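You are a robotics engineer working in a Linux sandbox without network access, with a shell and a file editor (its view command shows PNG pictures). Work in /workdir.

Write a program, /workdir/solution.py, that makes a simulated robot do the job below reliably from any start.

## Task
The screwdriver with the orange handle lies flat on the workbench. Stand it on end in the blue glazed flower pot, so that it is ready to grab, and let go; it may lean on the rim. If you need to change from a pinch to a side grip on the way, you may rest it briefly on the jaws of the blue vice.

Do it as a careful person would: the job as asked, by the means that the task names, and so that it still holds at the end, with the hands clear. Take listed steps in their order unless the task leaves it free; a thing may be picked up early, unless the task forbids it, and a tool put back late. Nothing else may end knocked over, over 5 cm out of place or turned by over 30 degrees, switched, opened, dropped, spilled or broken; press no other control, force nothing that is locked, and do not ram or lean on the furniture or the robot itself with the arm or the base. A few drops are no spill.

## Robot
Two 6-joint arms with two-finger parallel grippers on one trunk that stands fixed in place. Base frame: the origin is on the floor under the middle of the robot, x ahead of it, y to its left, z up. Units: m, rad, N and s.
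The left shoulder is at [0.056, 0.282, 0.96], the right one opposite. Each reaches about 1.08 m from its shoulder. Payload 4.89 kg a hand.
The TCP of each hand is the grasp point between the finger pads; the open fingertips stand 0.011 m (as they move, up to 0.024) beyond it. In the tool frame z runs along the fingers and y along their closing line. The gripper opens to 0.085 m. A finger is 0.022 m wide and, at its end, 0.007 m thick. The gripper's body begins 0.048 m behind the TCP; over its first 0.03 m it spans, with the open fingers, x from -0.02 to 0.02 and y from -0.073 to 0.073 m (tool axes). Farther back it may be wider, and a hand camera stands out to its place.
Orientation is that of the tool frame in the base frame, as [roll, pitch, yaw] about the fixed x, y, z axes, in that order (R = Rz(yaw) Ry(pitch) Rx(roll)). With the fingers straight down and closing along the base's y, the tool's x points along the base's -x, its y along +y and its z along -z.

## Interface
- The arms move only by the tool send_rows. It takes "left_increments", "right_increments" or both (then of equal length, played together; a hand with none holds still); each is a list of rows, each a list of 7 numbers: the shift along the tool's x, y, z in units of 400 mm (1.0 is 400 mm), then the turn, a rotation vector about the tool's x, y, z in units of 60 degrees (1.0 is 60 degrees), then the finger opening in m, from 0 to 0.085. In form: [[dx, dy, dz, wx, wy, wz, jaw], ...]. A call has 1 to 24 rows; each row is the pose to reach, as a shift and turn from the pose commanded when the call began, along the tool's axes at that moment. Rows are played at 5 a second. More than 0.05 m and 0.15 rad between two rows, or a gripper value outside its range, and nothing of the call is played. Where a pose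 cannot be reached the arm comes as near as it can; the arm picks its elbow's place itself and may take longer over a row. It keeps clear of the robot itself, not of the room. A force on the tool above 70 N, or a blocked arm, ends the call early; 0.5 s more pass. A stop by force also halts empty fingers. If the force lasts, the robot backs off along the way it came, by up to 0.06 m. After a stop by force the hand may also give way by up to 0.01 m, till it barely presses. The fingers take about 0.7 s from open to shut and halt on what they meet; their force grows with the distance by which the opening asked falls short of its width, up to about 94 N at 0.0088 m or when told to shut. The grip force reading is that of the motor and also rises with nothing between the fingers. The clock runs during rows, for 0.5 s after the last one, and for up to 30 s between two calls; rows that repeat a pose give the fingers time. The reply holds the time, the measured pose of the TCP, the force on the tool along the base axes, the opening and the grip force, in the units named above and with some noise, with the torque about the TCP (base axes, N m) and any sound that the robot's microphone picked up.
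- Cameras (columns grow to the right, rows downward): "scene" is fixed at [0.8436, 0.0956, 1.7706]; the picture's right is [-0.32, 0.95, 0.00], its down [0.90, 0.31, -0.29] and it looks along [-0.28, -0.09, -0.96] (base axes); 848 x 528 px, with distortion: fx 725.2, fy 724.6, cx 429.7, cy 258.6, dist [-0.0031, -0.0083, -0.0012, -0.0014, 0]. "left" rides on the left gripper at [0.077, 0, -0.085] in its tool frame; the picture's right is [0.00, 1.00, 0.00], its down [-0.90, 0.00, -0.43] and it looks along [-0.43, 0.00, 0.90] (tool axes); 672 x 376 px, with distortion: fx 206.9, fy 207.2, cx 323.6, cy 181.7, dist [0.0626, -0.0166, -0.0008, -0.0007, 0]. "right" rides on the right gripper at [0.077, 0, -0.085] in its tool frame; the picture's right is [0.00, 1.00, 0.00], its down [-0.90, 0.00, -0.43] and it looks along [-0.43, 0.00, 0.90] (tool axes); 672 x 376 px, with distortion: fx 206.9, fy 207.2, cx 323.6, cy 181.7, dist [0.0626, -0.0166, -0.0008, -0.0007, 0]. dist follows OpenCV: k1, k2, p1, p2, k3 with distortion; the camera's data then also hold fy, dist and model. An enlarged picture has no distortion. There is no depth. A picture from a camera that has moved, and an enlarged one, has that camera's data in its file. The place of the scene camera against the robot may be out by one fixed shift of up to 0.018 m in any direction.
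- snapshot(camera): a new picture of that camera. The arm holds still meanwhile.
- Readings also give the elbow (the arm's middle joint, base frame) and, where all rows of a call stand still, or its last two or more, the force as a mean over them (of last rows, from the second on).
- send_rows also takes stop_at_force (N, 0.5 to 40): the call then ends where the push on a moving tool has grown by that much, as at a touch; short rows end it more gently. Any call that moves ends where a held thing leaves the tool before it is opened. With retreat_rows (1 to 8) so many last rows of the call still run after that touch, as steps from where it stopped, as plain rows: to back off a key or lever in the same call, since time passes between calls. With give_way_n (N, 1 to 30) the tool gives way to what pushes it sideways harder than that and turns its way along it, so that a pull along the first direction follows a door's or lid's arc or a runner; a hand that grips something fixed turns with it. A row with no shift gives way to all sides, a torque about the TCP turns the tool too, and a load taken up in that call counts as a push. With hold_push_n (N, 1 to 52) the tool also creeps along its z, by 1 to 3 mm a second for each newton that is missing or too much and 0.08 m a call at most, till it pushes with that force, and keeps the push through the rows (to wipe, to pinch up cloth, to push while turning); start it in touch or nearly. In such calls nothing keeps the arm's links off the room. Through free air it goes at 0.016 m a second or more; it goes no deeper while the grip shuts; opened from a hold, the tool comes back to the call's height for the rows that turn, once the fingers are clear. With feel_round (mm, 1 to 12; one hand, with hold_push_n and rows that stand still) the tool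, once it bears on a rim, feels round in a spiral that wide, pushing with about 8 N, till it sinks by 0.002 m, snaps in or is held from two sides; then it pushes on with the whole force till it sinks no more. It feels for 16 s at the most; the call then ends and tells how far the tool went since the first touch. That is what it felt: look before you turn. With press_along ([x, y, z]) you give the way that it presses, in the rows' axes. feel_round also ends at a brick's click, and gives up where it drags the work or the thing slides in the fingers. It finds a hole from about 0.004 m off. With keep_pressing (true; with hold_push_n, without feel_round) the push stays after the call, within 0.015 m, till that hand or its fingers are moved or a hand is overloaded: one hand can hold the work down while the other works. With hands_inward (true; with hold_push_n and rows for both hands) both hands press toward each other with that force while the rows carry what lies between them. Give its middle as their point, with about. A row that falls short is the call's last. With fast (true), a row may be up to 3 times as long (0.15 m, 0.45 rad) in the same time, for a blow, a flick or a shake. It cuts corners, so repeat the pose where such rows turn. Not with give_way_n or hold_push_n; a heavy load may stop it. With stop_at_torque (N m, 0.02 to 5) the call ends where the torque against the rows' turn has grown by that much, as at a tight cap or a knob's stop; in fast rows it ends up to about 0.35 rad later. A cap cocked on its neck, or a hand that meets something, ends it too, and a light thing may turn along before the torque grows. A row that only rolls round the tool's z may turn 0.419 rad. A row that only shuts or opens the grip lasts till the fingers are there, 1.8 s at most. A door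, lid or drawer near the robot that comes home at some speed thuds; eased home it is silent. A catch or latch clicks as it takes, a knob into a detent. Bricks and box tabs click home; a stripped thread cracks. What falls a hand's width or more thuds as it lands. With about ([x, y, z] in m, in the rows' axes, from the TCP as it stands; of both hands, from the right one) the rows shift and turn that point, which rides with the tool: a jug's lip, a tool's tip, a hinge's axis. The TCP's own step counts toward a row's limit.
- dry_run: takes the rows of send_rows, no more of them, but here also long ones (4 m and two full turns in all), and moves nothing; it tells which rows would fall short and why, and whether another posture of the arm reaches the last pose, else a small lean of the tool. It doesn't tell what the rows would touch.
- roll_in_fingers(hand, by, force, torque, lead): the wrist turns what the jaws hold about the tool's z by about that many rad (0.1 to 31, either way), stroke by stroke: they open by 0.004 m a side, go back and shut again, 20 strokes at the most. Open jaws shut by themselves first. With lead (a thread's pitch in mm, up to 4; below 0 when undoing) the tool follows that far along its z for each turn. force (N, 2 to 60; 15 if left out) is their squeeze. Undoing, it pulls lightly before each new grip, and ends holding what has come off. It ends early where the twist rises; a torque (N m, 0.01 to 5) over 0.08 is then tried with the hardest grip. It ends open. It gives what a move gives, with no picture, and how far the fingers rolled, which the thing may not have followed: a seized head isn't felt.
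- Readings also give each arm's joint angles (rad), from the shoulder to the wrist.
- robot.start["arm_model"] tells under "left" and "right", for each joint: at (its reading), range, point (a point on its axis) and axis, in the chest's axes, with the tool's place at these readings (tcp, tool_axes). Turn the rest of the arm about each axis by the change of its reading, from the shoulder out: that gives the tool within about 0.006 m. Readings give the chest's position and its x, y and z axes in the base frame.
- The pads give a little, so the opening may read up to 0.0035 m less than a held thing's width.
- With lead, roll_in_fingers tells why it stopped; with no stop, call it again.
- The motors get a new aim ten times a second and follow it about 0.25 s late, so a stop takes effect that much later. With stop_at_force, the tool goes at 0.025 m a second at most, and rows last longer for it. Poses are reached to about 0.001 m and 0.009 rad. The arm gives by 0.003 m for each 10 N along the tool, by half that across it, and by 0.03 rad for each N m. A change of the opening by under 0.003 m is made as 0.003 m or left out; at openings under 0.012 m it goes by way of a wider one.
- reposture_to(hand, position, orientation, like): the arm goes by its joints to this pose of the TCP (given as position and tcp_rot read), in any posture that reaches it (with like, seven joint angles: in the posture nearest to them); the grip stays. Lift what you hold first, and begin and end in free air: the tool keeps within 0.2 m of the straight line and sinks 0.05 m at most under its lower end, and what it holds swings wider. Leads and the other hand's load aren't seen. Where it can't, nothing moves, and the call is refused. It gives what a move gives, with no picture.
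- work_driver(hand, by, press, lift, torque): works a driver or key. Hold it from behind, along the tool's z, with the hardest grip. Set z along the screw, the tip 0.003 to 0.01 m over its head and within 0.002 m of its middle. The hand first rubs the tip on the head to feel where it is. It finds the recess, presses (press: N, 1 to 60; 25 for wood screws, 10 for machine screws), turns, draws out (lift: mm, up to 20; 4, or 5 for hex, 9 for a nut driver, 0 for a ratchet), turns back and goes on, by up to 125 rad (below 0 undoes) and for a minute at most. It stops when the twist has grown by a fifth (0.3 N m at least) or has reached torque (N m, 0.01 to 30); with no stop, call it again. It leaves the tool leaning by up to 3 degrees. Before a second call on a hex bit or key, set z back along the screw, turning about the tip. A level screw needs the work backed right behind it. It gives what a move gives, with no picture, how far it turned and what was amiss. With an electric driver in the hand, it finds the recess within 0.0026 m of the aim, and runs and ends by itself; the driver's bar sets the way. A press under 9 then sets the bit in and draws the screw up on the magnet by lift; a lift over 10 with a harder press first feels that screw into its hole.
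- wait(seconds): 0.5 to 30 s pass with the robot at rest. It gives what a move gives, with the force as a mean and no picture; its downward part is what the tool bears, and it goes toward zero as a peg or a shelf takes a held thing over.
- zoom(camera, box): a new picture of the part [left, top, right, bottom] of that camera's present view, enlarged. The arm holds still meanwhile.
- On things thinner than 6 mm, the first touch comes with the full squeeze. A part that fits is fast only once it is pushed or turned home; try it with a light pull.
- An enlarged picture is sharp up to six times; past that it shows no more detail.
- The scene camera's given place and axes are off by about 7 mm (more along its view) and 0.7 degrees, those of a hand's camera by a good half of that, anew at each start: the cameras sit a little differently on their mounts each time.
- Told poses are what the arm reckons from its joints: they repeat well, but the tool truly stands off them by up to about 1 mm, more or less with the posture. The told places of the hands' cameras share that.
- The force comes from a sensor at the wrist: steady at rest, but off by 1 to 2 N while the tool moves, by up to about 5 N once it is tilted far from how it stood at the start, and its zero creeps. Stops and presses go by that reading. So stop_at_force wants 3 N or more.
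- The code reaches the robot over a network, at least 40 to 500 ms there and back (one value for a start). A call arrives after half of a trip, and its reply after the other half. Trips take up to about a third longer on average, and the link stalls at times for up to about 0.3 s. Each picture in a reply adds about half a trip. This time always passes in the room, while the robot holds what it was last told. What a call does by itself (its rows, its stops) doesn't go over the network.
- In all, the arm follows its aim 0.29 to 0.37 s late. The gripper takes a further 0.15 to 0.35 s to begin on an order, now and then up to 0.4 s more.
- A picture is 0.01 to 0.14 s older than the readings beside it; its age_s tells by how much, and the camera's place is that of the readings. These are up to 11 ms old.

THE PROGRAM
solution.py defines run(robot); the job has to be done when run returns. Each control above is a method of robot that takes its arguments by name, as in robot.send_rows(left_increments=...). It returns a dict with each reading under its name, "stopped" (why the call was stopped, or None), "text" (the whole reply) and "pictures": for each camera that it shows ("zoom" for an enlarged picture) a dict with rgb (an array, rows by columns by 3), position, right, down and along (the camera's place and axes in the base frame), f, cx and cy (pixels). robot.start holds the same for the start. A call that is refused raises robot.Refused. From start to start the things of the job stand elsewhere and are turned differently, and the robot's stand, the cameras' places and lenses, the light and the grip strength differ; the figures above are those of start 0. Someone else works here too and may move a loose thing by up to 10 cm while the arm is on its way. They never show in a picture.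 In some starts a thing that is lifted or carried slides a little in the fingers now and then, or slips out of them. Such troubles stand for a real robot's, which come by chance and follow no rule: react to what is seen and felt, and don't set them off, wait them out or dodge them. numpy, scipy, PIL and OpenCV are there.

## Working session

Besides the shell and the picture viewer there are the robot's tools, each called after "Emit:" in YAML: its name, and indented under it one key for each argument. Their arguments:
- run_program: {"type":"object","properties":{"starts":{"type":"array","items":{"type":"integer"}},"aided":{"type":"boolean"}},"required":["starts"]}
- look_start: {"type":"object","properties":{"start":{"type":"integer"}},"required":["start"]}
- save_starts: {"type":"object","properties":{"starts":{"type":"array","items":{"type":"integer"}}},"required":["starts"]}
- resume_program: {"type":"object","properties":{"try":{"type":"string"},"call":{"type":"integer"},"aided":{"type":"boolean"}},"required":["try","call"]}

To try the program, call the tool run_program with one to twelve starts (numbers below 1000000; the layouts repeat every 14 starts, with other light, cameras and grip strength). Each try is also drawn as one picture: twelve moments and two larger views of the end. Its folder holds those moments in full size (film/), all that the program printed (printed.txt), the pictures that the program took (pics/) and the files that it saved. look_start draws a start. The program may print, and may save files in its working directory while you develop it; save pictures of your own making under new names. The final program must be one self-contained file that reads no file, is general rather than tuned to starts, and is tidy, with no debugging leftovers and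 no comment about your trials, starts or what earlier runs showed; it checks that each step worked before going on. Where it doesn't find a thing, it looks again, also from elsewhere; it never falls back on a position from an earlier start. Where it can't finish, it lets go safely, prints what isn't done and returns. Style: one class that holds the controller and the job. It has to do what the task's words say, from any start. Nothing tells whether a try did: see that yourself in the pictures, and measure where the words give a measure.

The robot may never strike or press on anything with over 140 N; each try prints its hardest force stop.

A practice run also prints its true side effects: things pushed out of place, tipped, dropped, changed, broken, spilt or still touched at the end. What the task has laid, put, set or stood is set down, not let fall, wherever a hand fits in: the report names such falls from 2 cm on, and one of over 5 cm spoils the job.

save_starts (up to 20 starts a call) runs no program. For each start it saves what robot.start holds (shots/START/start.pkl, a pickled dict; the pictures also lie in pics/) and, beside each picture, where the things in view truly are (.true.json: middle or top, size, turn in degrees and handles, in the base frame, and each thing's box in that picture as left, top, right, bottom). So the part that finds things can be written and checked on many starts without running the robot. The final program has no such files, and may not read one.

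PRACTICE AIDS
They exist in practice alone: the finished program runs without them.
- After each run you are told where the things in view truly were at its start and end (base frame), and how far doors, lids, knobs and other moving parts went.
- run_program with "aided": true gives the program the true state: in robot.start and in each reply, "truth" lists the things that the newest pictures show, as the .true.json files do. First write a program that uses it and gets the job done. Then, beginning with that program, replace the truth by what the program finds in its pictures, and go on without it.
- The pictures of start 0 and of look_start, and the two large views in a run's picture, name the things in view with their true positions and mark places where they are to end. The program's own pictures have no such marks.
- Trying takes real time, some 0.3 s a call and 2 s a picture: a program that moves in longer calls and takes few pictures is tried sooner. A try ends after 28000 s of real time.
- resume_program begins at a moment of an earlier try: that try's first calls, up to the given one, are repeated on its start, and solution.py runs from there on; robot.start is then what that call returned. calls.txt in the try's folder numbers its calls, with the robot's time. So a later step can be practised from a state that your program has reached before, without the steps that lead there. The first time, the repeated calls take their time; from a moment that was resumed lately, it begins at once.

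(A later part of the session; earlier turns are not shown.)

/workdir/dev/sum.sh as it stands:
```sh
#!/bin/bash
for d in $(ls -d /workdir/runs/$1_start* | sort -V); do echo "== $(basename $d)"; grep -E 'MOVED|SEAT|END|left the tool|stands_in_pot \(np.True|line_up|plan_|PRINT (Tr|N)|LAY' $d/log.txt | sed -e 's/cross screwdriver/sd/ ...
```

Emit:
run_program:
  starts: [36,37,38,39,40,41,42,43,44,45,46,47]
  aided: true

```text
start 36: the program ran to its end; ended at 65 s after 37 calls; force stops 0; side effects: none; picture: runs/021_start36/film.png
truly, at the start (base frame, m): cross screwdriver middle [0.793, 0.139, 0.894], turned -27.0 degrees; blue pot top [0.748, 0.308, 0.884], turned 175.0 degrees; glazed flower pot middle [0.748, 0.308, 0.926], turned 175.0 degrees; spanner middle [0.808, 0.44, 0.883], turned 6.0 degrees
truly, at the end (base frame, m): cross screwdriver middle [0.774, 0.307, 0.967], turned 179.0 degrees; blue pot top [0.748, 0.308, 0.884], turned 175.0 degrees; bench vice handle middle [0.743, -0.35, 0.934], turned to 0.0 degrees (shut 0.0, open 360.0); bench vice jaw middle [0.793, -0.345, 0.96], slid to 0.0 (shut -0.02, open 0.052); glazed flower pot middle [0.748, 0.308, 0.926], turned 175.0 degrees
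truly, parts that move: bench vice handle turns from 0 (shut) to 360 (open) degrees: 0 at the start, 0 to 0 on the way, 0 at the end; bench vice jaw slides from -20 (shut) to 52 (open) mm: 0 at the start, 0 to 0 on the way, 0 at the end; ultrasonic cleaner switch turns from 0 (shut) to 50 (open) degrees: -0 at the start, -0 to -0 on the way, -0 at the end
The screwdriver stands in the pot.

start 37: the program ran to its end; ended at 208 s after 131 calls; force stops 0; side effects: none; picture: runs/021_start37/film.png
truly, at the start (base frame, m): cross screwdriver middle [0.859, -0.339, 0.904], turned 0.0 degrees; blue pot top [0.906, 0.065, 0.894], turned 83.0 degrees; bench vice handle middle [0.717, -0.48, 0.944], turned to 0.0 degrees (shut 0.0, open 360.0); bench vice jaw middle [0.767, -0.481, 0.97], slid to 0.0 (shut -0.02, open 0.052)
truly, at the end (base frame, m): cross screwdriver middle [0.932, 0.056, 0.974], turned 147.0 degrees; blue pot top [0.907, 0.064, 0.894], turned 83.0 degrees; bench vice handle middle [0.717, -0.48, 0.944], turned to 0.0 degrees (shut 0.0, open 360.0); bench vice jaw middle [0.767, -0.481, 0.97], slid to 0.0 (shut -0.02, open 0.052)
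truly, parts that move: bench vice handle turns from 0 (shut) to 360 (open) degrees: 0 at the start, 0 to 0 on the way, 0 at the end; bench vice jaw slides from -20 (shut) to 52 (open) mm: 0 at the start, 0 to 0 on the way, 0 at the end; garden pressure sprayer relief button slides from 0 (shut) to 6 (open) mm: -0 at the start, -0 to -0 on the way, -0 at the end; ultrasonic cleaner switch turns from 0 (shut) to 50 (open) degrees: -0 at the start, -0 to -0 on the way, -0 at the end
Trying again: the screwdriver slipped out of the fingers.
Trying again: the screwdriver is no longer under the hand.
Trying again: the screwdriver slipped out of the fingers.
Trying again: the hand met something over the screwdriver.
Trying again: the screwdriver slipped out of the fingers.
The screwdriver stands in the pot.

start 38: the program ran to its end; ended at 56 s after 36 calls; force stops 0; side effects: none; picture: runs/021_start38/film.png
truly, at the start (base frame, m): cross screwdriver middle [0.926, -0.008, 0.902], turned -68.0 degrees; blue pot top [0.77, -0.011, 0.892], turned 129.0 degrees; bench vice handle middle [0.724, -0.352, 0.942], turned to 0.0 degrees (shut 0.0, open 360.0); bench vice jaw middle [0.774, -0.346, 0.968], slid to 0.0 (shut -0.02, open 0.052); glazed flower pot middle [0.77, -0.011, 0.932], turned 129.0 degrees; spanner middle [0.807, 0.25, 0.891], turned 6.0 degrees
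truly, at the end (base frame, m): cross screwdriver middle [0.789, 0.005, 0.971], turned -138.0 degrees; blue pot top [0.77, -0.012, 0.892], turned 129.0 degrees; bench vice handle middle [0.724, -0.352, 0.942], turned to 0.0 degrees (shut 0.0, open 360.0); bench vice jaw middle [0.774, -0.346, 0.968], slid to 0.0 (shut -0.02, open 0.052)
truly, parts that move: bench vice handle turns from 0 (shut) to 360 (open) degrees: 0 at the start, 0 to 0 on the way, 0 at the end; bench vice jaw slides from -20 (shut) to 52 (open) mm: 0 at the start, 0 to 0 on the way, 0 at the end; ultrasonic cleaner switch turns from 0 (shut) to 50 (open) degrees: -0 at the start, -0 to -0 on the way, -0 at the end
The screwdriver stands in the pot.

start 39: the program ran to its end; ended at 82 s after 48 calls; force stops 0; side effects: none; picture: runs/021_start39/film.png
truly, at the start (base frame, m): cross screwdriver middle [0.913, -0.145, 0.886], turned 57.0 degrees; blue pot top [0.842, 0.175, 0.876], turned 102.0 degrees; bench vice handle middle [0.686, -0.485, 0.926], turned to 0.0 degrees (shut 0.0, open 360.0); bench vice jaw middle [0.736, -0.489, 0.952], slid to 0.0 (shut -0.02, open 0.052); glazed flower pot middle [0.842, 0.175, 0.916], turned 102.0 degrees
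truly, at the end (base frame, m): cross screwdriver middle [0.867, 0.165, 0.953], turned 143.0 degrees; blue pot top [0.842, 0.175, 0.876], turned 102.0 degrees; bench vice handle middle [0.686, -0.485, 0.926], turned to 0.0 degrees (shut 0.0, open 360.0); bench vice jaw middle [0.736, -0.489, 0.952], slid to 0.0 (shut -0.02, open 0.052)
truly, parts that move: bench vice handle turns from 0 (shut) to 360 (open) degrees: 0 at the start, 0 to 0 on the way, 0 at the end; bench vice jaw slides from -20 (shut) to 52 (open) mm: 0 at the start, 0 to 0 on the way, 0 at the end; garden pressure sprayer relief button slides from 0 (shut) to 6 (open) mm: -0 at the start, -0 to -0 on the way, -0 at the end; ultrasonic cleaner switch turns from 0 (shut) to 50 (open) degrees: -0 at the start, -0 to -0 on the way, -0 at the end
Trying again: the screwdriver is no longer under the hand.
The screwdriver stands in the pot.

start 40: the program ran to its end; ended at 93 s after 60 calls; force stops 0; side effects: none; picture: runs/021_start40/film.png
truly, at the start (base frame, m): cross screwdriver middle [0.776, -0.062, 0.887], turned 102.0 degrees; blue pot top [0.84, 0.148, 0.876], turned 97.0 degrees; bench vice handle middle [0.701, -0.369, 0.926], turned to 0.0 degrees (shut 0.0, open 360.0); bench vice jaw middle [0.751, -0.367, 0.952], slid to 0.0 (shut -0.02, open 0.052); glazed flower pot middle [0.84, 0.148, 0.919], turned 97.0 degrees
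truly, at the end (base frame, m): cross screwdriver middle [0.851, 0.117, 0.961], turned 73.0 degrees; blue pot top [0.84, 0.148, 0.876], turned 97.0 degrees; bench vice handle middle [0.701, -0.369, 0.926], turned to 0.0 degrees (shut 0.0, open 360.0); bench vice jaw middle [0.751, -0.367, 0.952], slid to 0.0 (shut -0.02, open 0.052)
truly, parts that move: bench vice handle turns from 0 (shut) to 360 (open) degrees: 0 at the start, 0 to 0 on the way, 0 at the end; bench vice jaw slides from -20 (shut) to 52 (open) mm: 0 at the start, 0 to 0 on the way, 0 at the end
Trying again: the screwdriver slipped out of the fingers.
The screwdriver stands in the pot.

start 41: the program ran to its end; ended at 62 s after 37 calls; force stops 0; side effects: none; picture: runs/021_start41/film.png
truly, at the start (base frame, m): cross screwdriver middle [0.912, -0.152, 0.895], turned 4.0 degrees; blue pot top [0.919, -0.051, 0.885], turned -93.0 degrees; bench vice handle middle [0.764, -0.327, 0.935], turned to 0.0 degrees (shut 0.0, open 360.0); bench vice jaw middle [0.813, -0.322, 0.961], slid to 0.0 (shut -0.02, open 0.052); spanner middle [0.856, 0.216, 0.884], turned 6.0 degrees
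truly, at the end (base frame, m): cross screwdriver middle [0.933, -0.029, 0.964], turned -127.0 degrees; blue pot top [0.919, -0.05, 0.885], turned -93.0 degrees; bench vice handle middle [0.764, -0.327, 0.935], turned to 0.0 degrees (shut 0.0, open 360.0); bench vice jaw middle [0.813, -0.322, 0.961], slid to 0.0 (shut -0.02, open 0.052)
truly, parts that move: bench vice handle turns from 0 (shut) to 360 (open) degrees: 0 at the start, 0 to 0 on the way, 0 at the end; bench vice jaw slides from -20 (shut) to 52 (open) mm: 0 at the start, 0 to 0 on the way, 0 at the end; garden pressure sprayer relief button slides from 0 (shut) to 6 (open) mm: -0 at the start, -0 to -0 on the way, -0 at the end
The screwdriver stands in the pot.

start 42: the program ran to its end; ended at 54 s after 37 calls; force stops 0; side effects: none; picture: runs/021_start42/film.png
truly, at the start (base frame, m): cross screwdriver middle [0.8, -0.148, 0.898], turned -84.0 degrees; blue pot top [0.745, 0.193, 0.888], turned 5.0 degrees; glazed flower pot middle [0.745, 0.193, 0.931], turned 5.0 degrees; spanner middle [0.787, 0.407, 0.887], turned 4.0 degrees; bench vice handle middle [0.698, -0.414, 0.938], turned to 0.0 degrees (shut 0.0, open 360.0); bench vice jaw middle [0.747, -0.41, 0.964], slid to 0.0 (shut -0.02, open 0.052); brass hose union middle [0.986, 0.43, 0.903], turned 4.0 degrees; bicycle sprocket middle [0.991, 0.36, 0.889], turned 4.0 degrees; tap aerator middle [0.98, 0.5, 0.891], turned 4.0 degrees; open wax tin middle [1.001, 0.225, 0.896], turned -86.0 degrees; wall plug middle [0.944, 0.582, 0.887], turned 8.0 degrees
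truly, at the end (base frame, m): cross screwdriver middle [0.772, 0.194, 0.971], turned -178.0 degrees; blue pot top [0.745, 0.193, 0.888], turned 5.0 degrees; bench vice handle middle [0.698, -0.414, 0.938], turned to 0.0 degrees (shut 0.0, open 360.0); bench vice jaw middle [0.747, -0.41, 0.964], slid to 0.0 (shut -0.02, open 0.052)
truly, parts that move: bench vice handle turns from 0 (shut) to 360 (open) degrees: 0 at the start, 0 to 0 on the way, 0 at the end; bench vice jaw slides from -20 (shut) to 52 (open) mm: 0 at the start, 0 to 0 on the way, 0 at the end; ultrasonic cleaner switch turns from 0 (shut) to 50 (open) degrees: -0 at the start, -0 to -0 on the way, -0 at the end
The screwdriver stands in the pot.

start 43: the program ran to its end; ended at 166 s after 88 calls; force stops 0; side effects: none; picture: runs/021_start43/film.png
truly, at the start (base frame, m): cross screwdriver middle [0.903, -0.301, 0.896], turned -14.0 degrees; blue pot top [0.799, -0.056, 0.886], turned -15.0 degrees; bench vice handle middle [0.722, -0.448, 0.936], turned to 0.0 degrees (shut 0.0, open 360.0); bench vice jaw middle [0.771, -0.448, 0.962], slid to 0.0 (shut -0.02, open 0.052); glazed flower pot middle [0.799, -0.056, 0.925], turned -15.0 degrees
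truly, at the end (base frame, m): cross screwdriver middle [0.82, -0.068, 0.964], turned 154.0 degrees; blue pot top [0.799, -0.057, 0.886], turned -15.0 degrees; bench vice handle middle [0.722, -0.448, 0.936], turned to 0.0 degrees (shut 0.0, open 360.0); bench vice jaw middle [0.771, -0.448, 0.962], slid to 0.0 (shut -0.02, open 0.052)
truly, parts that move: bench vice handle turns from 0 (shut) to 360 (open) degrees: 0 at the start, 0 to 0 on the way, 0 at the end; bench vice jaw slides from -20 (shut) to 52 (open) mm: 0 at the start, 0 to 0 on the way, 0 at the end; garden pressure sprayer relief button slides from 0 (shut) to 6 (open) mm: -0 at the start, -0 to -0 on the way, -0 at the end
Trying again: the screwdriver is no longer under the hand.
Trying again: the screwdriver slipped out of the fingers.
Trying again: the screwdriver slipped out of the fingers.
The screwdriver stands in the pot.

start 44: the program ran to its end; ended at 68 s after 39 calls; force stops 0; side effects: none; picture: runs/021_start44/film.png
truly, at the start (base frame, m): cross screwdriver middle [0.853, -0.215, 0.891], turned 13.0 degrees; blue pot top [0.967, 0.196, 0.881], turned -20.0 degrees; bench vice handle middle [0.689, -0.509, 0.932], turned to 0.0 degrees (shut 0.0, open 360.0); bench vice jaw middle [0.739, -0.514, 0.957], slid to 0.0 (shut -0.02, open 0.052)
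truly, at the end (base frame, m): cross screwdriver middle [0.977, 0.219, 0.961], turned -127.0 degrees; blue pot top [0.967, 0.196, 0.881], turned -20.0 degrees; bench vice handle middle [0.689, -0.509, 0.932], turned to 0.0 degrees (shut 0.0, open 360.0); bench vice jaw middle [0.739, -0.514, 0.957], slid to 0.0 (shut -0.02, open 0.052)
truly, parts that move: bench vice handle turns from 0 (shut) to 360 (open) degrees: 0 at the start, 0 to 0 on the way, 0 at the end; bench vice jaw slides from -20 (shut) to 52 (open) mm: 0 at the start, 0 to 0 on the way, 0 at the end; ultrasonic cleaner switch turns from 0 (shut) to 50 (open) degrees: -0 at the start, -0 to -0 on the way, -0 at the end; ultrasonic cleaner lid turns from 0 (shut) to 95 (open) degrees: -0 at the start, -0 to -0 on the way, -0 at the end; label printer switch turns from 0 (shut) to 50 (open) degrees: -0 at the start, -0 to -0 on the way, -0 at the end
The screwdriver stands in the pot.

start 45: the program ran to its end; ended at 56 s after 37 calls; force stops 0; side effects: none; picture: runs/021_start45/film.png
truly, at the start (base frame, m): cross screwdriver middle [0.745, -0.09, 0.901], turned -93.0 degrees; blue pot top [0.79, 0.108, 0.891], turned 51.0 degrees; glazed flower pot middle [0.79, 0.108, 0.931], turned 51.0 degrees; bench vice handle middle [0.65, -0.5, 0.942], turned to 0.0 degrees (shut 0.0, open 360.0); bench vice jaw middle [0.7, -0.504, 0.967], slid to 0.0 (shut -0.02, open 0.052)
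truly, at the end (base frame, m): cross screwdriver middle [0.815, 0.109, 0.969], turned -179.0 degrees; blue pot top [0.791, 0.108, 0.891], turned 50.0 degrees; bench vice handle middle [0.65, -0.5, 0.942], turned to 0.0 degrees (shut 0.0, open 360.0); bench vice jaw middle [0.7, -0.504, 0.967], slid to 0.0 (shut -0.02, open 0.052)
truly, parts that move: bench vice handle turns from 0 (shut) to 360 (open) degrees: 0 at the start, 0 to 0 on the way, 0 at the end; bench vice jaw slides from -20 (shut) to 52 (open) mm: 0 at the start, 0 to 0 on the way, 0 at the end; ultrasonic cleaner switch turns from 0 (shut) to 50 (open) degrees: -0 at the start, -0 to -0 on the way, -0 at the end
The screwdriver stands in the pot.

start 46: the program ran to its end; ended at 171 s after 96 calls; force stops 0; side effects: none; picture: runs/021_start46/film.png
truly, at the start (base frame, m): cross screwdriver middle [0.798, -0.151, 0.902], turned -13.0 degrees; blue pot top [0.839, -0.039, 0.893], turned -9.0 degrees; bench vice jaw middle [0.677, -0.51, 0.969], slid to 0.0 (shut -0.02, open 0.052); bench vice handle middle [0.628, -0.505, 0.943], turned to 0.0 degrees (shut 0.0, open 360.0); spanner middle [0.84, 0.114, 0.892], turned -6.0 degrees; glazed flower pot middle [0.839, -0.039, 0.932], turned -9.0 degrees; rusty gate hinge middle [0.982, -0.476, 0.899], turned -96.0 degrees
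truly, at the end (base frame, m): cross screwdriver middle [0.87, -0.02, 0.967], turned -136.0 degrees; blue pot top [0.842, -0.034, 0.893], turned -9.0 degrees; bench vice jaw middle [0.677, -0.51, 0.969], slid to 0.0 (shut -0.02, open 0.052); bench vice handle middle [0.628, -0.505, 0.943], turned to 0.0 degrees (shut 0.0, open 360.0)
truly, parts that move: bench vice jaw slides from -20 (shut) to 52 (open) mm: 0 at the start, 0 to 0 on the way, 0 at the end; bench vice handle turns from 0 (shut) to 360 (open) degrees: 0 at the start, 0 to 0 on the way, 0 at the end; ultrasonic cleaner switch turns from 0 (shut) to 50 (open) degrees: -0 at the start, -0 to -0 on the way, -0 at the end
Trying again: the screwdriver is no longer under the hand.
Trying again: the screwdriver slipped out of the fingers.
Trying again: the screwdriver slipped out of the fingers.
The screwdriver stands in the pot.

start 47: the program ran to its end; ended at 98 s after 49 calls; force stops 0; side effects: none; picture: runs/021_start47/film.png
truly, at the start (base frame, m): cross screwdriver middle [0.904, -0.31, 0.902], turned -61.0 degrees; blue pot top [0.829, -0.115, 0.892], turned -139.0 degrees; bench vice handle middle [0.703, -0.461, 0.942], turned to 0.0 degrees (shut 0.0, open 360.0); bench vice jaw middle [0.752, -0.466, 0.968], slid to 0.0 (shut -0.02, open 0.052)
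truly, at the end (base frame, m): cross screwdriver middle [0.85, -0.115, 0.97], turned 178.0 degrees; blue pot top [0.825, -0.115, 0.892], turned -138.0 degrees; bench vice handle middle [0.703, -0.461, 0.942], turned to 0.0 degrees (shut 0.0, open 360.0); bench vice jaw middle [0.752, -0.466, 0.968], slid to 0.0 (shut -0.02, open 0.052)
truly, parts that move: bench vice handle turns from 0 (shut) to 360 (open) degrees: 0 at the start, 0 to 0 on the way, 0 at the end; bench vice jaw slides from -20 (shut) to 52 (open) mm: 0 at the start, 0 to 0 on the way, 0 at the end
Trying again: the screwdriver is no longer under the hand.
The screwdriver stands in the pot.
```

```bash
cd /workdir; ls; ls src; wc -l src/*; cd dev; ./sum.sh 021 2>&1 | head -150
```

```text
__pycache__
dev
mk.sh
mont.py
my
pics
runs
shots
solution.py
src
src_bak1
src_bak2
src_bak3
start0
tools_show.py
0_head.py
1_arm.py
2_motion.py
3_vision.py
4_plan.py
5_job.py
  186 src/0_head.py
  120 src/1_arm.py
   84 src/2_motion.py
  290 src/3_vision.py
  109 src/4_plan.py
  291 src/5_job.py
 1080 total
== 021_start36
plan_grip (1.81, 'left', 0.78, ([43., 0., 12.]), 0.012);line_up [0. 0.];SEAT lean 30 tip [-16.3 -3.4 3.9];ok (([0.99, 0.94, 0.69, 1. ]), ([351, 3, 336, 3])));END lean 38 tip [-33.4 0. 4.7];
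== 021_start37
plan_grip (2.24, 'right', 0.78, ([43., 0., 0.]), 0.012);plan_grip (2.68, 'right', 0.78, ([43., -6., 0.]), 0.012); #23 t31.8 r n5 [0.8352, -0.3396, 0.9405] w0.0216 f0 F[-1.0, -1.0, -0.3] stopped in row 5 (right hand): the held thing left the t;: the screwdriver slipped out of the fingers.;MOVED sd [0.858, -0.332, 0.904] [0.886, -0.328, 0.904] 6.0 8.0;plan_grip (1.7, 'right', 0.78, ([43., 0., 0.]), 0.012);MOVED sd [0.886, -0.328, 0.904] [0.836, -0.32, 0.897] 8.0 11.0;: the screwdriver is no longer under the hand.;plan_grip (1.54, 'right', 0.78, ([33., 0., 0.]), 0.012); #60 t94.3 r n23 [0.9338, -0.1737, 1.0205] w0.0084 f2 F[-0.8, -0.3, -0.2] stopped in row 11 (right hand): the held thing left the;: the screwdriver slipped out of the fingers.;MOVED sd [0.876, -0.319, 0.922] [1.025, -0.169, 0.901] 11.0 93.0;plan_grip (10.7, 'right', 0.94, ([ 23., 0., -22.]), 0.012);: the hand met something over the screwdriver.;
== 021_start38
plan_grip (0.14, 'left', 0.78, ([43., 0., 0.]), 0.012);line_up [ 45. -20.];SEAT lean 33 tip [-14.8 -14.6 4.6];ok (([0.66, 0.94, 0.77, 1. ]), ([36, 54, 42, 42])));END lean 39 tip [-23.5 -21.3 5.3];
== 021_start39
plan_grip (1.4, 'right', 0.78, ([23., 0., 0.]), 0.012);MOVED sd [0.913, -0.145, 0.886] [0.845, -0.074, 0.883] 57.0 59.0;: the screwdriver is no longer under the hand.;plan_grip (0.96, 'right', 0.78, ([33., 0., 0.]), 0.012);line_up [315. 60.];SEAT lean 33 tip [-20.2 14.6 5.7];ok (([0.72, 0.95, 0.48, 0.96]), ([327, 327, 327, 330])));END lean 39 tip [-29.6 18.2 6.6];
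== 021_start40
plan_grip (0.86, 'right', 0.78, ([43., 0., 0.]), 0.012); #21 t32.3 r n15 [0.8591, -0.0479, 1.09] w0.0000 f45 F[-0.6, 0.4, 1.8] stopped in row 8 (right hand): the held thing left the too;: the screwdriver slipped out of the fingers.;MOVED sd [0.814, -0.063, 0.886] [0.762, 0.031, 0.883] 104.0 90.0;plan_grip (0.96, 'right', 0.78, ([33., 0., 0.]), 0.012);line_up [270. 60.];SEAT lean 27 tip [20.9 5.7 3.6];ok (([1. , 0.88, 0.61, 0.89]), ([255, 249, 267, 261])));END lean 36 tip [18.1 29. 5.6];
== 021_start41
plan_grip (1.24, 'left', 0.78, ([43., 0., 0.]), 0.012);line_up [ 60. -60.];SEAT lean 35 tip [-10.2 -26. 6.5];ok (([0.66, 0.02, 0.01, 0.97]), ([ 54, 75, 141, 54])));END lean 37 tip [-12.3 -28. 5.4];
== 021_start42
plan_grip (0.63, 'left', 0.78, ([33., 0., 0.]), 0.012);line_up [0. 0.];SEAT lean 33 tip [-22.8 1. 4.8];ok (([0.76, 0.95, 0.55, 0.99]), ([ 3, 6, 321, 357])));END lean 38 tip [-31.5 -1. 4.2];
== 021_start43
plan_grip (0.66, 'right', 0.78, ([43., 0., 0.]), 0.012);MOVED sd [0.903, -0.301, 0.896] [0.849, -0.309, 0.896] -14.0 -15.0;: the screwdriver is no longer under the hand.;plan_grip (0.6, 'right', 0.78, ([43., 0., 0.]), 0.012); #30 t57.2 r n5 [0.8251, -0.2741, 0.9341] w0.0000 f20 F[-0.4, 0.7, 3.5] stopped in row 5 (right hand): the held thing left the to;: the screwdriver slipped out of the fingers.;MOVED sd [0.849, -0.309, 0.896] [0.872, -0.299, 0.895] -15.0 -25.0;plan_grip (0.15, 'right', 0.78, ([43., 0., 0.]), 0.012); #50 t95.4 r n5 [0.8511, -0.2558, 0.9336] w0.0161 f0 F[0.9, -0.7, 1.4] stopped in row 5 (right hand): the held thing left the too;: the screwdriver slipped out of the fingers.;MOVED sd [0.872, -0.3, 0.895] [0.898, -0.275, 0.896] -24.0 -24.0;plan_grip (0.15, 'right', 0.78, ([43., 0., 0.]), 0.012);line_up [330. 20.];SEAT lean 33 tip [-20.8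 7.3 3.7];
== 021_start44
plan_grip (2.13, 'left', 0.78, ([ 43., 0., -12.]), 0.012);line_up [ 60. -60.];SEAT lean 33 tip [-27.9 -9.9 5.6];ok (([0.97, 0.88, 0.64, 1. ]), ([54, 57, 57, 48])));END lean 37 tip [-16.3 -26.6 6.2];
== 021_start45
plan_grip (1.68, 'left', 0.78, ([13., 0., 0.]), 0.012);line_up [0. 0.];SEAT lean 33 tip [-22.8 -0.8 5.1];ok (([1. , 0.47, 0.53, 0.91]), ([3, 9, 6, 9])));END lean 39 tip [-32.4 0. 5.7];
== 021_start46
plan_grip (0.26, 'right', 0.78, ([43., 0., 0.]), 0.012);plan_grip (0.25, 'right', 0.78, ([43., 0., 0.]), 0.012);MOVED sd [0.798, -0.151, 0.902] [0.784, -0.229, 0.903] -13.0 -21.0;: the screwdriver is no longer under the hand.;plan_grip (0.26, 'right', 0.78, ([43., 0., 0.]), 0.012); #32 t59.4 r n5 [0.7433, -0.1704, 0.9449] w0.0000 f48 F[0.5, 1.9, 6.0] stopped in row 5 (right hand): the held thing left the too;: the screwdriver slipped out of the fingers.;MOVED sd [0.784, -0.229, 0.903] [0.797, -0.205, 0.902] -20.0 -23.0;plan_grip (0.32, 'right', 0.78, ([43., 0., 0.]), 0.012);plan_grip (0.34, 'right', 0.78, ([43., 0., 0.]), 0.012); #55 t100.8 r n24 [0.8306, -0.1102, 1.0116] w0.0000 f20 F[1.0, 0.9, 0.3] stopped in row 8 (right hand): the held thing left the t;: the screwdriver slipped out of the fingers.;MOVED sd [0.817, -0.171, 0.927] [0.871, -0.157, 0.895] -22.0 5.0;MOVED blue pot [0.839, -0.039, 0.893] [0.841, -0.035, 0.893] -9.0 -10.0;
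== 021_start47
plan_grip (1.68, 'right', 0.78, ([23., 0., 0.]), 0.012);MOVED sd [0.904, -0.31, 0.902] [0.81, -0.292, 0.902] -61.0 -65.0;: the screwdriver is no longer under the hand.;plan_grip (1.9, 'right', 0.78, ([13., 0., 0.]), 0.012);line_up [0. 0.];MOVED blue pot [0.829, -0.115, 0.892] [0.825, -0.115, 0.892] -139.0 -138.0;SEAT lean 38 tip [-31.1 -2. 7.2];ok (([0.73, 0.91, 0. , 0.97]), ([357, 0, 318, 357])));END lean 39 tip [-31.4 2. 4.4];
```

```bash
cd /workdir; cat src/0_head.py src/1_arm.py src/2_motion.py
```

```text
"""Stand the orange-handled screwdriver in the blue flower pot, handle up.

The handle is taken with a slanted grip, so that one hand can turn the screwdriver
upright.  It is top-heavy, so it is set down close to the way it comes to rest: the tip
near the edge of the pot's floor and the handle by the opposite rim.  Where it lies too
awkwardly for that grip, it is first pinched, laid down in the open and taken again.

A screwdriver pose is [grip point (3), axis from tip to butt (3), length].
A pot pose is [middle of its foot (3), outer radius of its rim].
A tool pose is a pair (position, rotation matrix).
"""
from collections import namedtuple
from functools import partial
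from types import SimpleNamespace

import cv2
import numpy as np
from scipy.ndimage import gaussian_filter1d, map_coordinates, maximum_filter1d
from scipy.spatial import cKDTree
from scipy.spatial.transform import Rotation, Slerp

UP = np.array([0.0, 0.0, 1.0])
HANDS = ("left", "right")
SIDE = {"left": -1.0, "right": 1.0}

# Rough sizes and the area searched.  They only seed the fits, which measure them.
BENCH_SEED, LENGTH_SEED, RADIUS_SEED = 0.88, 0.197, 0.056
SEARCH_X, SEARCH_Y = (0.58, 1.25), (-0.75, 0.75)

# The orange ends of the handle in parts of the screwdriver's length, as (distance from
# the tip, radius).  Each begins at its seam with the dark grip.
NECK = ((0.602, 0.059), (0.561, 0.063), (0.537, 0.064), (0.513, 0.055), (0.508, 0.038))
BUTT = ((0.918, 0.079), (0.948, 0.08), (0.975, 0.074), (0.994, 0.05), (1.002, 0.019))
GRIP_AT, GRIP_RADIUS, NECK_RADIUS, SHAFT_RADIUS = 0.78, 0.08, 0.063, 0.016
# Lying on its tapered handle, it has its tip this high and rises by this slope to the butt.
TIP_HEIGHT, SLOPE = 0.022, 0.059

# The pot in parts of its rim's radius: (height, radius).
POT_OUTLINE = ((-0.03, 0.65), (1.43, 0.96), (1.66, 0.965))
POT_HEIGHT, POT_MOUTH, POT_FLOOR = 1.64, 0.89, 0.09
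RING = 32
HIDDEN_WORTH = 0.65     # what a spot of the handle counts for while the pot hides it

# The gripper, in the tool frame.  Balls (x, y, z, radius) cover the shut hand; FOLLOW tells
# how far each ball of a finger goes along when its pad moves out.
JAW_WIDE, JAW_CLEAR = 0.085, 0.066
PLAY, PAD_THICKNESS = 0.012, 0.007      # PLAY is the room at each side of a thing to grip
PAD_CORNER = np.array([-0.011, 0.0, 0.023])
FINGER_BALLS = np.array([(0.0, side * y, z, r) for side in (-1, 1) for y, z, r in (
    (0.0, 0.01, 0.01), (0.006, -0.012, 0.012), (0.018, -0.031, 0.014), (0.034, -0.052, 0.015),
    (0.052, -0.072, 0.015))])
FOLLOW = np.outer((-1, 1), (1.0, 1.0, 1.0, 0.5, 0.0)).ravel()
HAND_BALLS = np.array(
    [*FINGER_BALLS, (0.079, 0.0, -0.097, 0.021)]
    + [(0.0, 0.0, z, 0.042) for z in (-0.115, -0.155, -0.195, -0.235, -0.27)]
    + [(x, side * 0.02, z, 0.022) for side in (-1, 1) for x, z in ((0.0, -0.06), (-0.036, -0.1))])
CAMERA_PLACE = np.array([0.077, 0.0, -0.085])
# Balls on the forearm and the two links of the wrist: where along each link, and their radius.
ARM_BALLS = ((np.linspace(0.3, 1, 6), 0.078), ((0.5, 1.0), 0.07), ((0.5,), 0.055))

# A grip: where it takes the screwdriver, in parts of its length from the tip; how far the
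# fingers slant toward the tip; their turn about the upright; their lean to the side; and the
# room at each side of the screwdriver before they shut.
Grip = namedtuple("Grip", "part slant skew roll play")
GRIP_CHOICES = Grip(part=(0.15, 0.3, 0.42, 0.55, 0.7, GRIP_AT, 0.87, 0.94),
                    slant=np.radians(np.arange(3, 64, 10)),
                    skew=np.radians([-12, -6, 0, 6, 12, 180]),
                    roll=np.radians([-30, -22, -12, 0, 12, 22, 30]),
                    play=(0.005, PLAY))

SEAT_BACK = 0.43        # how far beyond the pot's middle the tip is set, in rim radii
SEAT_GAP = 0.002        # room left between handle and rim when letting go
ENTRY_HEIGHT = 0.118    # height over the seat from which the screwdriver is lowered
HOVER_HEIGHT = 0.12     # height over a grip from which the screwdriver is looked at
REGRIP_COST = 6.0
MOST_STEPS = 40


def unit(v):
    return v / np.maximum(np.linalg.norm(v, axis=-1, keepdims=True), 1e-9)


def dot(a, b):
    return np.sum(a * b, axis=-1)


def ramp(x, zero, one):
    """0 at `zero`, 1 at `one`, linear between them and level outside."""
    return np.clip((x - zero) / (one - zero), 0.0, 1.0)


def level(azimuth):
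    """Horizontal unit vectors with these azimuths."""
    return np.stack([np.cos(azimuth), np.sin(azimuth), np.zeros_like(azimuth)], axis=-1)


def compass(count):
    """So many horizontal unit vectors, evenly spread."""
    return level(np.arange(count) * 2 * np.pi / count)


def lying_axes(count):
    """So many axes of a lying screwdriver, evenly spread."""
    return unit(compass(count) + SLOPE * UP)


def lattice(*axes):
    """Every combination of the given values, one to a row."""
    return np.stack(np.meshgrid(*axes, indexing="ij"), axis=-1).reshape(-1, len(axes))


def turn(axis, angle):
    return Rotation.from_rotvec(np.asarray(axis) * np.asarray(angle)[..., None]).as_matrix()


def rings(origin, axis, size, profile, reference):
    """Points on a body of revolution; `reference` is any direction across its axis."""
    across = unit(np.cross(axis, reference))
    circle = compass(RING) @ np.array([across, np.cross(axis, across), axis])
    return np.concatenate([origin + size * (at * axis + r * circle) for at, r in profile])


def frame(first, second):
    """Axes as columns: x along `first`, z as near to `second` as it can be."""
    y = unit(np.cross(second, first))
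    return np.stack(np.broadcast_arrays(first, y, np.cross(first, y)), axis=-1)


def drivers(grip, axis, length):
    """Screwdriver poses from grip points and axes."""
    grip, axis = np.broadcast_arrays(grip, axis)
    return np.concatenate([grip, axis, np.full(grip.shape[:-1] + (1,), length)], axis=-1)


def along(driver, part):
    """The point of a screwdriver's axis that lies `part` of its length from the tip."""
    return driver[..., :3] + (part - GRIP_AT) * driver[..., 6:] * driver[..., 3:6]


def half_width(driver, grip):
    return driver[6] * np.interp(grip.part, (0.5, 0.51, GRIP_AT),
                                 (SHAFT_RADIUS, NECK_RADIUS, GRIP_RADIUS))


def awkwardness(grip):
    """The cost of departing from a roomy, square grip on the thick of the handle."""
    return (np.interp(np.abs(grip.part - GRIP_AT), (0.0, 0.17, 0.7), (0.0, 2.6, 3.3))
            + 12 * np.abs(np.sin(grip.skew)) + 7 * np.abs(grip.roll) + 400 * (PLAY - grip.play))


def bite(driver, grip):
    """How far the pads can reach past the screwdriver's axis without scraping the bench."""
    lower_finger = (half_width(driver, grip) + PAD_THICKNESS) * np.abs(np.sin(grip.roll))
    return ((TIP_HEIGHT + SLOPE * grip.part) * driver[6] - lower_finger - 0.002) / np.cos(grip.roll)


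def grip_pose(driver, grip, height=0.0):
    """The tool pose of a grip, or the one `height` back on the way down to it."""
    square = frame(-driver[3:6], -UP) @ turn([1, 0, 0], grip.roll) @ turn(UP, grip.skew)
    rotation = square @ turn([0, 1, 0], grip.slant)
    back, down = PAD_CORNER[0] * ramp(grip.slant, 0.75, 0.0), bite(driver, grip) - height
    corner = (along(driver, np.expand_dims(grip.part, -1))
              + back[..., None] * square[..., 0] + down[..., None] * square[..., 2])
    return corner - rotation @ PAD_CORNER, rotation


def hold_of(driver, grip):
    """The screwdriver in the tool frame, once the fingers of this grip have squared it."""
    return to_tool(grip_pose(driver, grip._replace(skew=np.pi * round(grip.skew / np.pi))), driver)


def to_base(tool, driver):
    """A screwdriver pose in the tool frame, given in the base frame."""
    position, rotation = tool
    return drivers(position + rotation @ driver[:3], rotation @ driver[3:6], driver[6])


def to_tool(tool, driver):
    position, rotation = tool
    return drivers((driver[:3] - position) @ rotation, driver[3:6] @ rotation, driver[6])


def shifted(tool, shift):
    return tool[0] + shift, tool[1]


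class ScrewdriverJob:
    """The controller and the job.  A step that fails raises RuntimeError with the reason."""

    def __init__(self, robot):
        self.robot = robot
        self.reading = robot.start
        self.arms = {hand: self.measure_arm(robot.start["arm_model"][hand]) for hand in HANDS}
        self.aim = {hand: self.tool(hand) for hand in HANDS}
        self.jaw = {hand: JAW_WIDE for hand in HANDS}
        self.cast = {}                      # each camera's colour cast
        self.scene_shift = np.zeros(3)      # correction of the scene camera's place
        self.side_shift = {}                # correction of a hand camera's place, to its right
        self.bench = BENCH_SEED
        self.length = LENGTH_SEED
        self.pot = None
        self.driver = None                  # the screwdriver where it last lay
        self.home = None                    # the place where its handle was first seen
        self.held = None                    # the screwdriver in the tool frame, while held
        self.gripped = None                 # its first axis there, as it lay and as it looked,
                                            # and the picture rows of its handle's two ends
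        self.tried = []                     # tool poses of grips that came to nothing
        self.hand = None                    # the hand at work
        self.clutter = cKDTree(np.empty((0, 3)))    # points on the other things on the bench

    # ------------------------------------------------------------------ arm geometry

    def measure_arm(self, model):
        point, axis = np.array(model["point"]), np.array(model["axis"])
        return SimpleNamespace(
            shoulder=point[0] + self.robot.start["chest position"],
            upper=np.linalg.norm(np.cross(point[3] - point[1], axis[1])),
            fore=np.linalg.norm(np.cross(point[4] - point[3], axis[1])),
            inset=abs((point[5] - point[0]) @ axis[1]),
            wrist=abs((point[6] - point[5]) @ axis[5]),
            hand=abs((model["tcp"] - point[5]) @ axis[6]),
            limits=np.delete(model["range"], 2, axis=0))

    def joints(self, hand, tool, least_bend=0.0):
        """The six joint angles for tool poses, elbow up; beyond reach it keeps `least_bend`."""
        arm, side = self.arms[hand], SIDE[hand]
        position, rotation = tool
        x, y, z = np.moveaxis(rotation, -1, 0)
        wrist = position - arm.hand * z - arm.shoulder
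        out = np.maximum(np.hypot(wrist[..., 0], wrist[..., 1]), arm.inset)
        heading = np.arctan2(wrist[..., 1], wrist[..., 0]) - np.arcsin(side * arm.inset / out)
        ahead, aside = level(heading), level(heading + np.pi / 2)
        link = unit(np.cross(z, aside))
        end = wrist - arm.wrist * link
        run, rise = dot(end, ahead), end[..., 2]
        elbow = np.arccos(np.clip((run ** 2 + rise ** 2 - arm.upper ** 2 - arm.fore ** 2)
                                  / (2 * arm.upper * arm.fore), -1, np.cos(least_bend)))
        lift = np.arctan2(run, rise) - np.arctan2(arm.fore * np.sin(elbow),
                                                  arm.upper + arm.fore * np.cos(elbow))
        return np.stack([side * heading, lift, elbow,
                         lift + elbow + np.arctan2(link[..., 2], dot(link, ahead)),
                         np.arccos(np.clip(side * dot(z, aside), -1, 1)),
                         side * np.arctan2(dot(y, link), -dot(x, link))], axis=-1)

    def links(self, hand, angles):
        """For joint angles: the tool pose, and the arm's corners from elbow to wrist."""
        arm, side = self.arms[hand], SIDE[hand]
        ahead, aside = level(side * angles[..., 0]), level(side * angles[..., 0] + np.pi / 2)
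        lift, bend, pitch, swing, roll = np.moveaxis(angles[..., 1:, None], -2, 0)
        elbow = arm.shoulder + arm.upper * (np.sin(lift) * ahead + np.cos(lift) * UP)
        end = elbow + arm.fore * (np.sin(lift + bend) * ahead + np.cos(lift + bend) * UP)
        link = np.cos(pitch - lift - bend) * ahead + np.sin(pitch - lift - bend) * UP
        corner = end + side * arm.inset * aside
        wrist = corner + arm.wrist * link
        z = side * np.cos(swing) * aside + np.sin(swing) * np.cross(aside, link)
        x = np.sin(side * roll) * np.cross(link, z) - np.cos(roll) * link
        return (wrist + arm.hand * z, frame(x, z)), np.stack([elbow, end, corner, wrist], axis=-2)

    def balls(self, hand, tool, opening=JAW_CLEAR):
        """Middles and radii of balls that cover hand and forearm at these tool poses."""
        position, rotation = tool
        corners = self.links(hand, self.joints(hand, tool))[1]
        middles = [position[..., None, :] + HAND_BALLS[:, :3] @ np.swapaxes(rotation, -1, -2)]
        outward = np.multiply.outer(opening / 2, FOLLOW)[..., None] * rotation[..., None, :, 1]
        middles[0][..., :len(FOLLOW), :] += outward
        radii = list(HAND_BALLS[:, 3])
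        for k, (parts, radius) in enumerate(ARM_BALLS):
            start, end = corners[..., k:k + 1, :], corners[..., k + 1:k + 2, :]
            middles.append(start + np.array(parts)[:, None] * (end - start))
            radii += [radius] * len(parts)
        return np.concatenate(middles, axis=-2), np.array(radii)

    def distance_to_things(self, points):
        """How far points are from the pot and from the other things on the bench."""
        distance = np.minimum(self.clutter.query(points, distance_upper_bound=0.12)[0], 0.2)
        if self.pot is not None:
            height = (points[..., 2] - self.pot[2]) / self.pot[3]
            radius = self.pot[3] * np.interp(height, *np.transpose(POT_OUTLINE))
            out = np.linalg.norm(points[..., :2] - self.pot[:2], axis=-1) - radius
            over = (height - POT_HEIGHT) * self.pot[3]
            distance = np.minimum(distance, np.where((out > 0) & (over > 0), np.hypot(out, over),
                                                     np.maximum(out, over)))
        return distance

    def room_around(self, driver, lying=False):
        """The least room around a screwdriver at these poses; unless it lies, also under it."""
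        parts = np.linspace(0, 1, 7)
        points = along(driver[..., None, :], parts[:, None])
        room = self.distance_to_things(points)
        if not lying:
            room = np.minimum(room, points[..., 2] - self.bench)
        return room.min(-1) - GRIP_RADIUS * self.length

    def clearance(self, middles, radii):
        """The least room around an arm's balls; only the fingers may go down to the bench."""
        height = middles[..., 2] - self.bench
        height[..., :len(FINGER_BALLS)] = np.inf
        height[..., len(HAND_BALLS):] -= 0.03
        return (np.minimum(height, self.distance_to_things(middles)) - radii).min(-1)

    def lookout(self, hand):
        """The tool pose at which a hand waits, out of the way and with the bench in view."""
        inward = level(np.array(0.3 * SIDE[hand]))
        return (self.arms[hand].shoulder + [0.46, 0.0, 0.29],
                frame(-inward, -UP) @ turn([0, 1, 0], -0.55))

    # ------------------------------------------------------------------ motion

    def tool(self, hand):
        return (np.array(self.reading[f"{hand}_position"]),
                Rotation.from_euler("xyz", self.reading[f"{hand}_tcp_rot"]).as_matrix())

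    def play(self, hand, tools, jaws=None, **options):
        """Send a row for each tool pose.  Gives why the robot stopped early, or None."""
        steps = list(zip(tools, [self.jaw[hand]] * len(tools) if jaws is None else jaws))
        for first in range(0, len(steps), 24):
            batch = steps[first:first + 24]
            origin, axes = self.aim[hand]
            rows = [np.concatenate([(position - origin) @ axes / 0.4,
                                    Rotation.from_matrix(axes.T @ rotation).as_rotvec() * 3 / np.pi,
                                    [jaw]]).tolist() for (position, rotation), jaw in batch]
            self.reading = self.robot.send_rows(**{f"{hand}_increments": rows}, **options)
            goal, self.jaw[hand] = batch[-1]
            stopped = self.reading["stopped"]
            self.aim[hand] = goal if self.is_at(hand, goal, 0.003) and not stopped else self.tool(hand)
            if self.held is not None and (self.reading[f"{self.hand}_grip_width"] < 0.001
                                          or "left the tool" in (stopped or "")):
                self.held = None
                raise RuntimeError("the screwdriver slipped out of the fingers")
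            if stopped or not self.is_at(hand, goal, 0.012):
                return stopped or "it fell short"
        return None

    def is_at(self, hand, tool, within):
        position, rotation = self.tool(hand)
        return max(np.linalg.norm(position - tool[0]),
                   0.2 * Rotation.from_matrix(rotation.T @ tool[1]).magnitude()) < within

    def spaced(self, hand, tools, step):
        """Poses at most `step` apart that lead from the present aim through the given ones."""
        positions = np.array([tool[0] for tool in [self.aim[hand], *tools]])
        turns = Rotation.from_matrix([tool[1] for tool in [self.aim[hand], *tools]])
        rows = np.maximum(np.linalg.norm(np.diff(positions, axis=0), axis=1) / step,
                          (turns[:-1].inv() * turns[1:]).magnitude() / min(0.14, 6 * step))
        rows = np.concatenate([[0.0], np.cumsum(rows + 1e-6)])
        wanted = np.linspace(0, rows[-1], int(np.ceil(rows[-1])) + 1)[1:]
        return list(zip(np.transpose([np.interp(wanted, rows, p) for p in positions.T]),
                        Slerp(rows, turns)(wanted).as_matrix()))

    def move(self, hand, *tools, step=0.04):
        """Go through free air along straight lines, and come to rest."""
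        path = self.spaced(hand, tools, step)
        if stopped := self.play(hand, path + path[-1:]):
            raise RuntimeError(f"the {hand} hand did not arrive ({stopped})")

    def travel(self, hand, goal):
        """Go to a pose within the joints' ranges, rising over what is in the way.

        The screwdriver is carried low and at an easy pace.
        """
        if self.is_at(hand, goal, 0.002):
            return
        loaded = self.held is not None and hand == self.hand
        angles = np.linspace(self.joints(hand, self.aim[hand]), self.joints(hand, goal), 40)
        positions, rotations = self.links(hand, angles)[0]
        lifts = np.arange(-0.1 if loaded else 0.0, 0.25, 0.01)
        tools = positions[:, None] + lifts[:, None] * UP, rotations[:, None]
        room = np.minimum(self.clearance(*self.balls(hand, tools)),
                          tools[0][..., 2] - self.bench - (0.025 if loaded else 0.07))
        if loaded:
            room = np.minimum(room, self.room_around(to_base(tools, self.held)))
        needed = positions[:, 2] + lifts[np.argmax(np.minimum(room, 0.02), axis=1)]
        needed[[0, -1]] = positions[[0, -1], 2]
        apart = np.linalg.norm(positions[:, None, :2] - positions[:, :2], axis=-1)
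        apart += 0.1 * np.abs(angles[:, None] - angles).max(-1)
        positions[:, 2] = (needed - apart).max(1)
        angles = self.joints(hand, (positions[1:-1], rotations[1:-1]), least_bend=0.2)
        self.move(hand, *zip(*self.links(hand, angles)[0]), goal, step=0.028 if loaded else 0.04)

    def set_jaw(self, hand, opening, rows=1):
        jaws = np.linspace(self.reading[f"{hand}_grip_width"], opening, rows + 1)[1:]
        self.play(hand, [self.aim[hand]] * rows, np.clip(jaws, 0.0, JAW_WIDE))

    def feel_to(self, hand, *tools, step, force):
        """Go slowly through these poses; tells whether the hand met something on the way."""
        stopped = self.play(hand, self.spaced(hand, tools, step), stop_at_force=force)
        if stopped and "force on the tool changed" not in stopped:
            raise RuntimeError(f"the {hand} hand could not go on ({stopped})")
        return bool(stopped)
```

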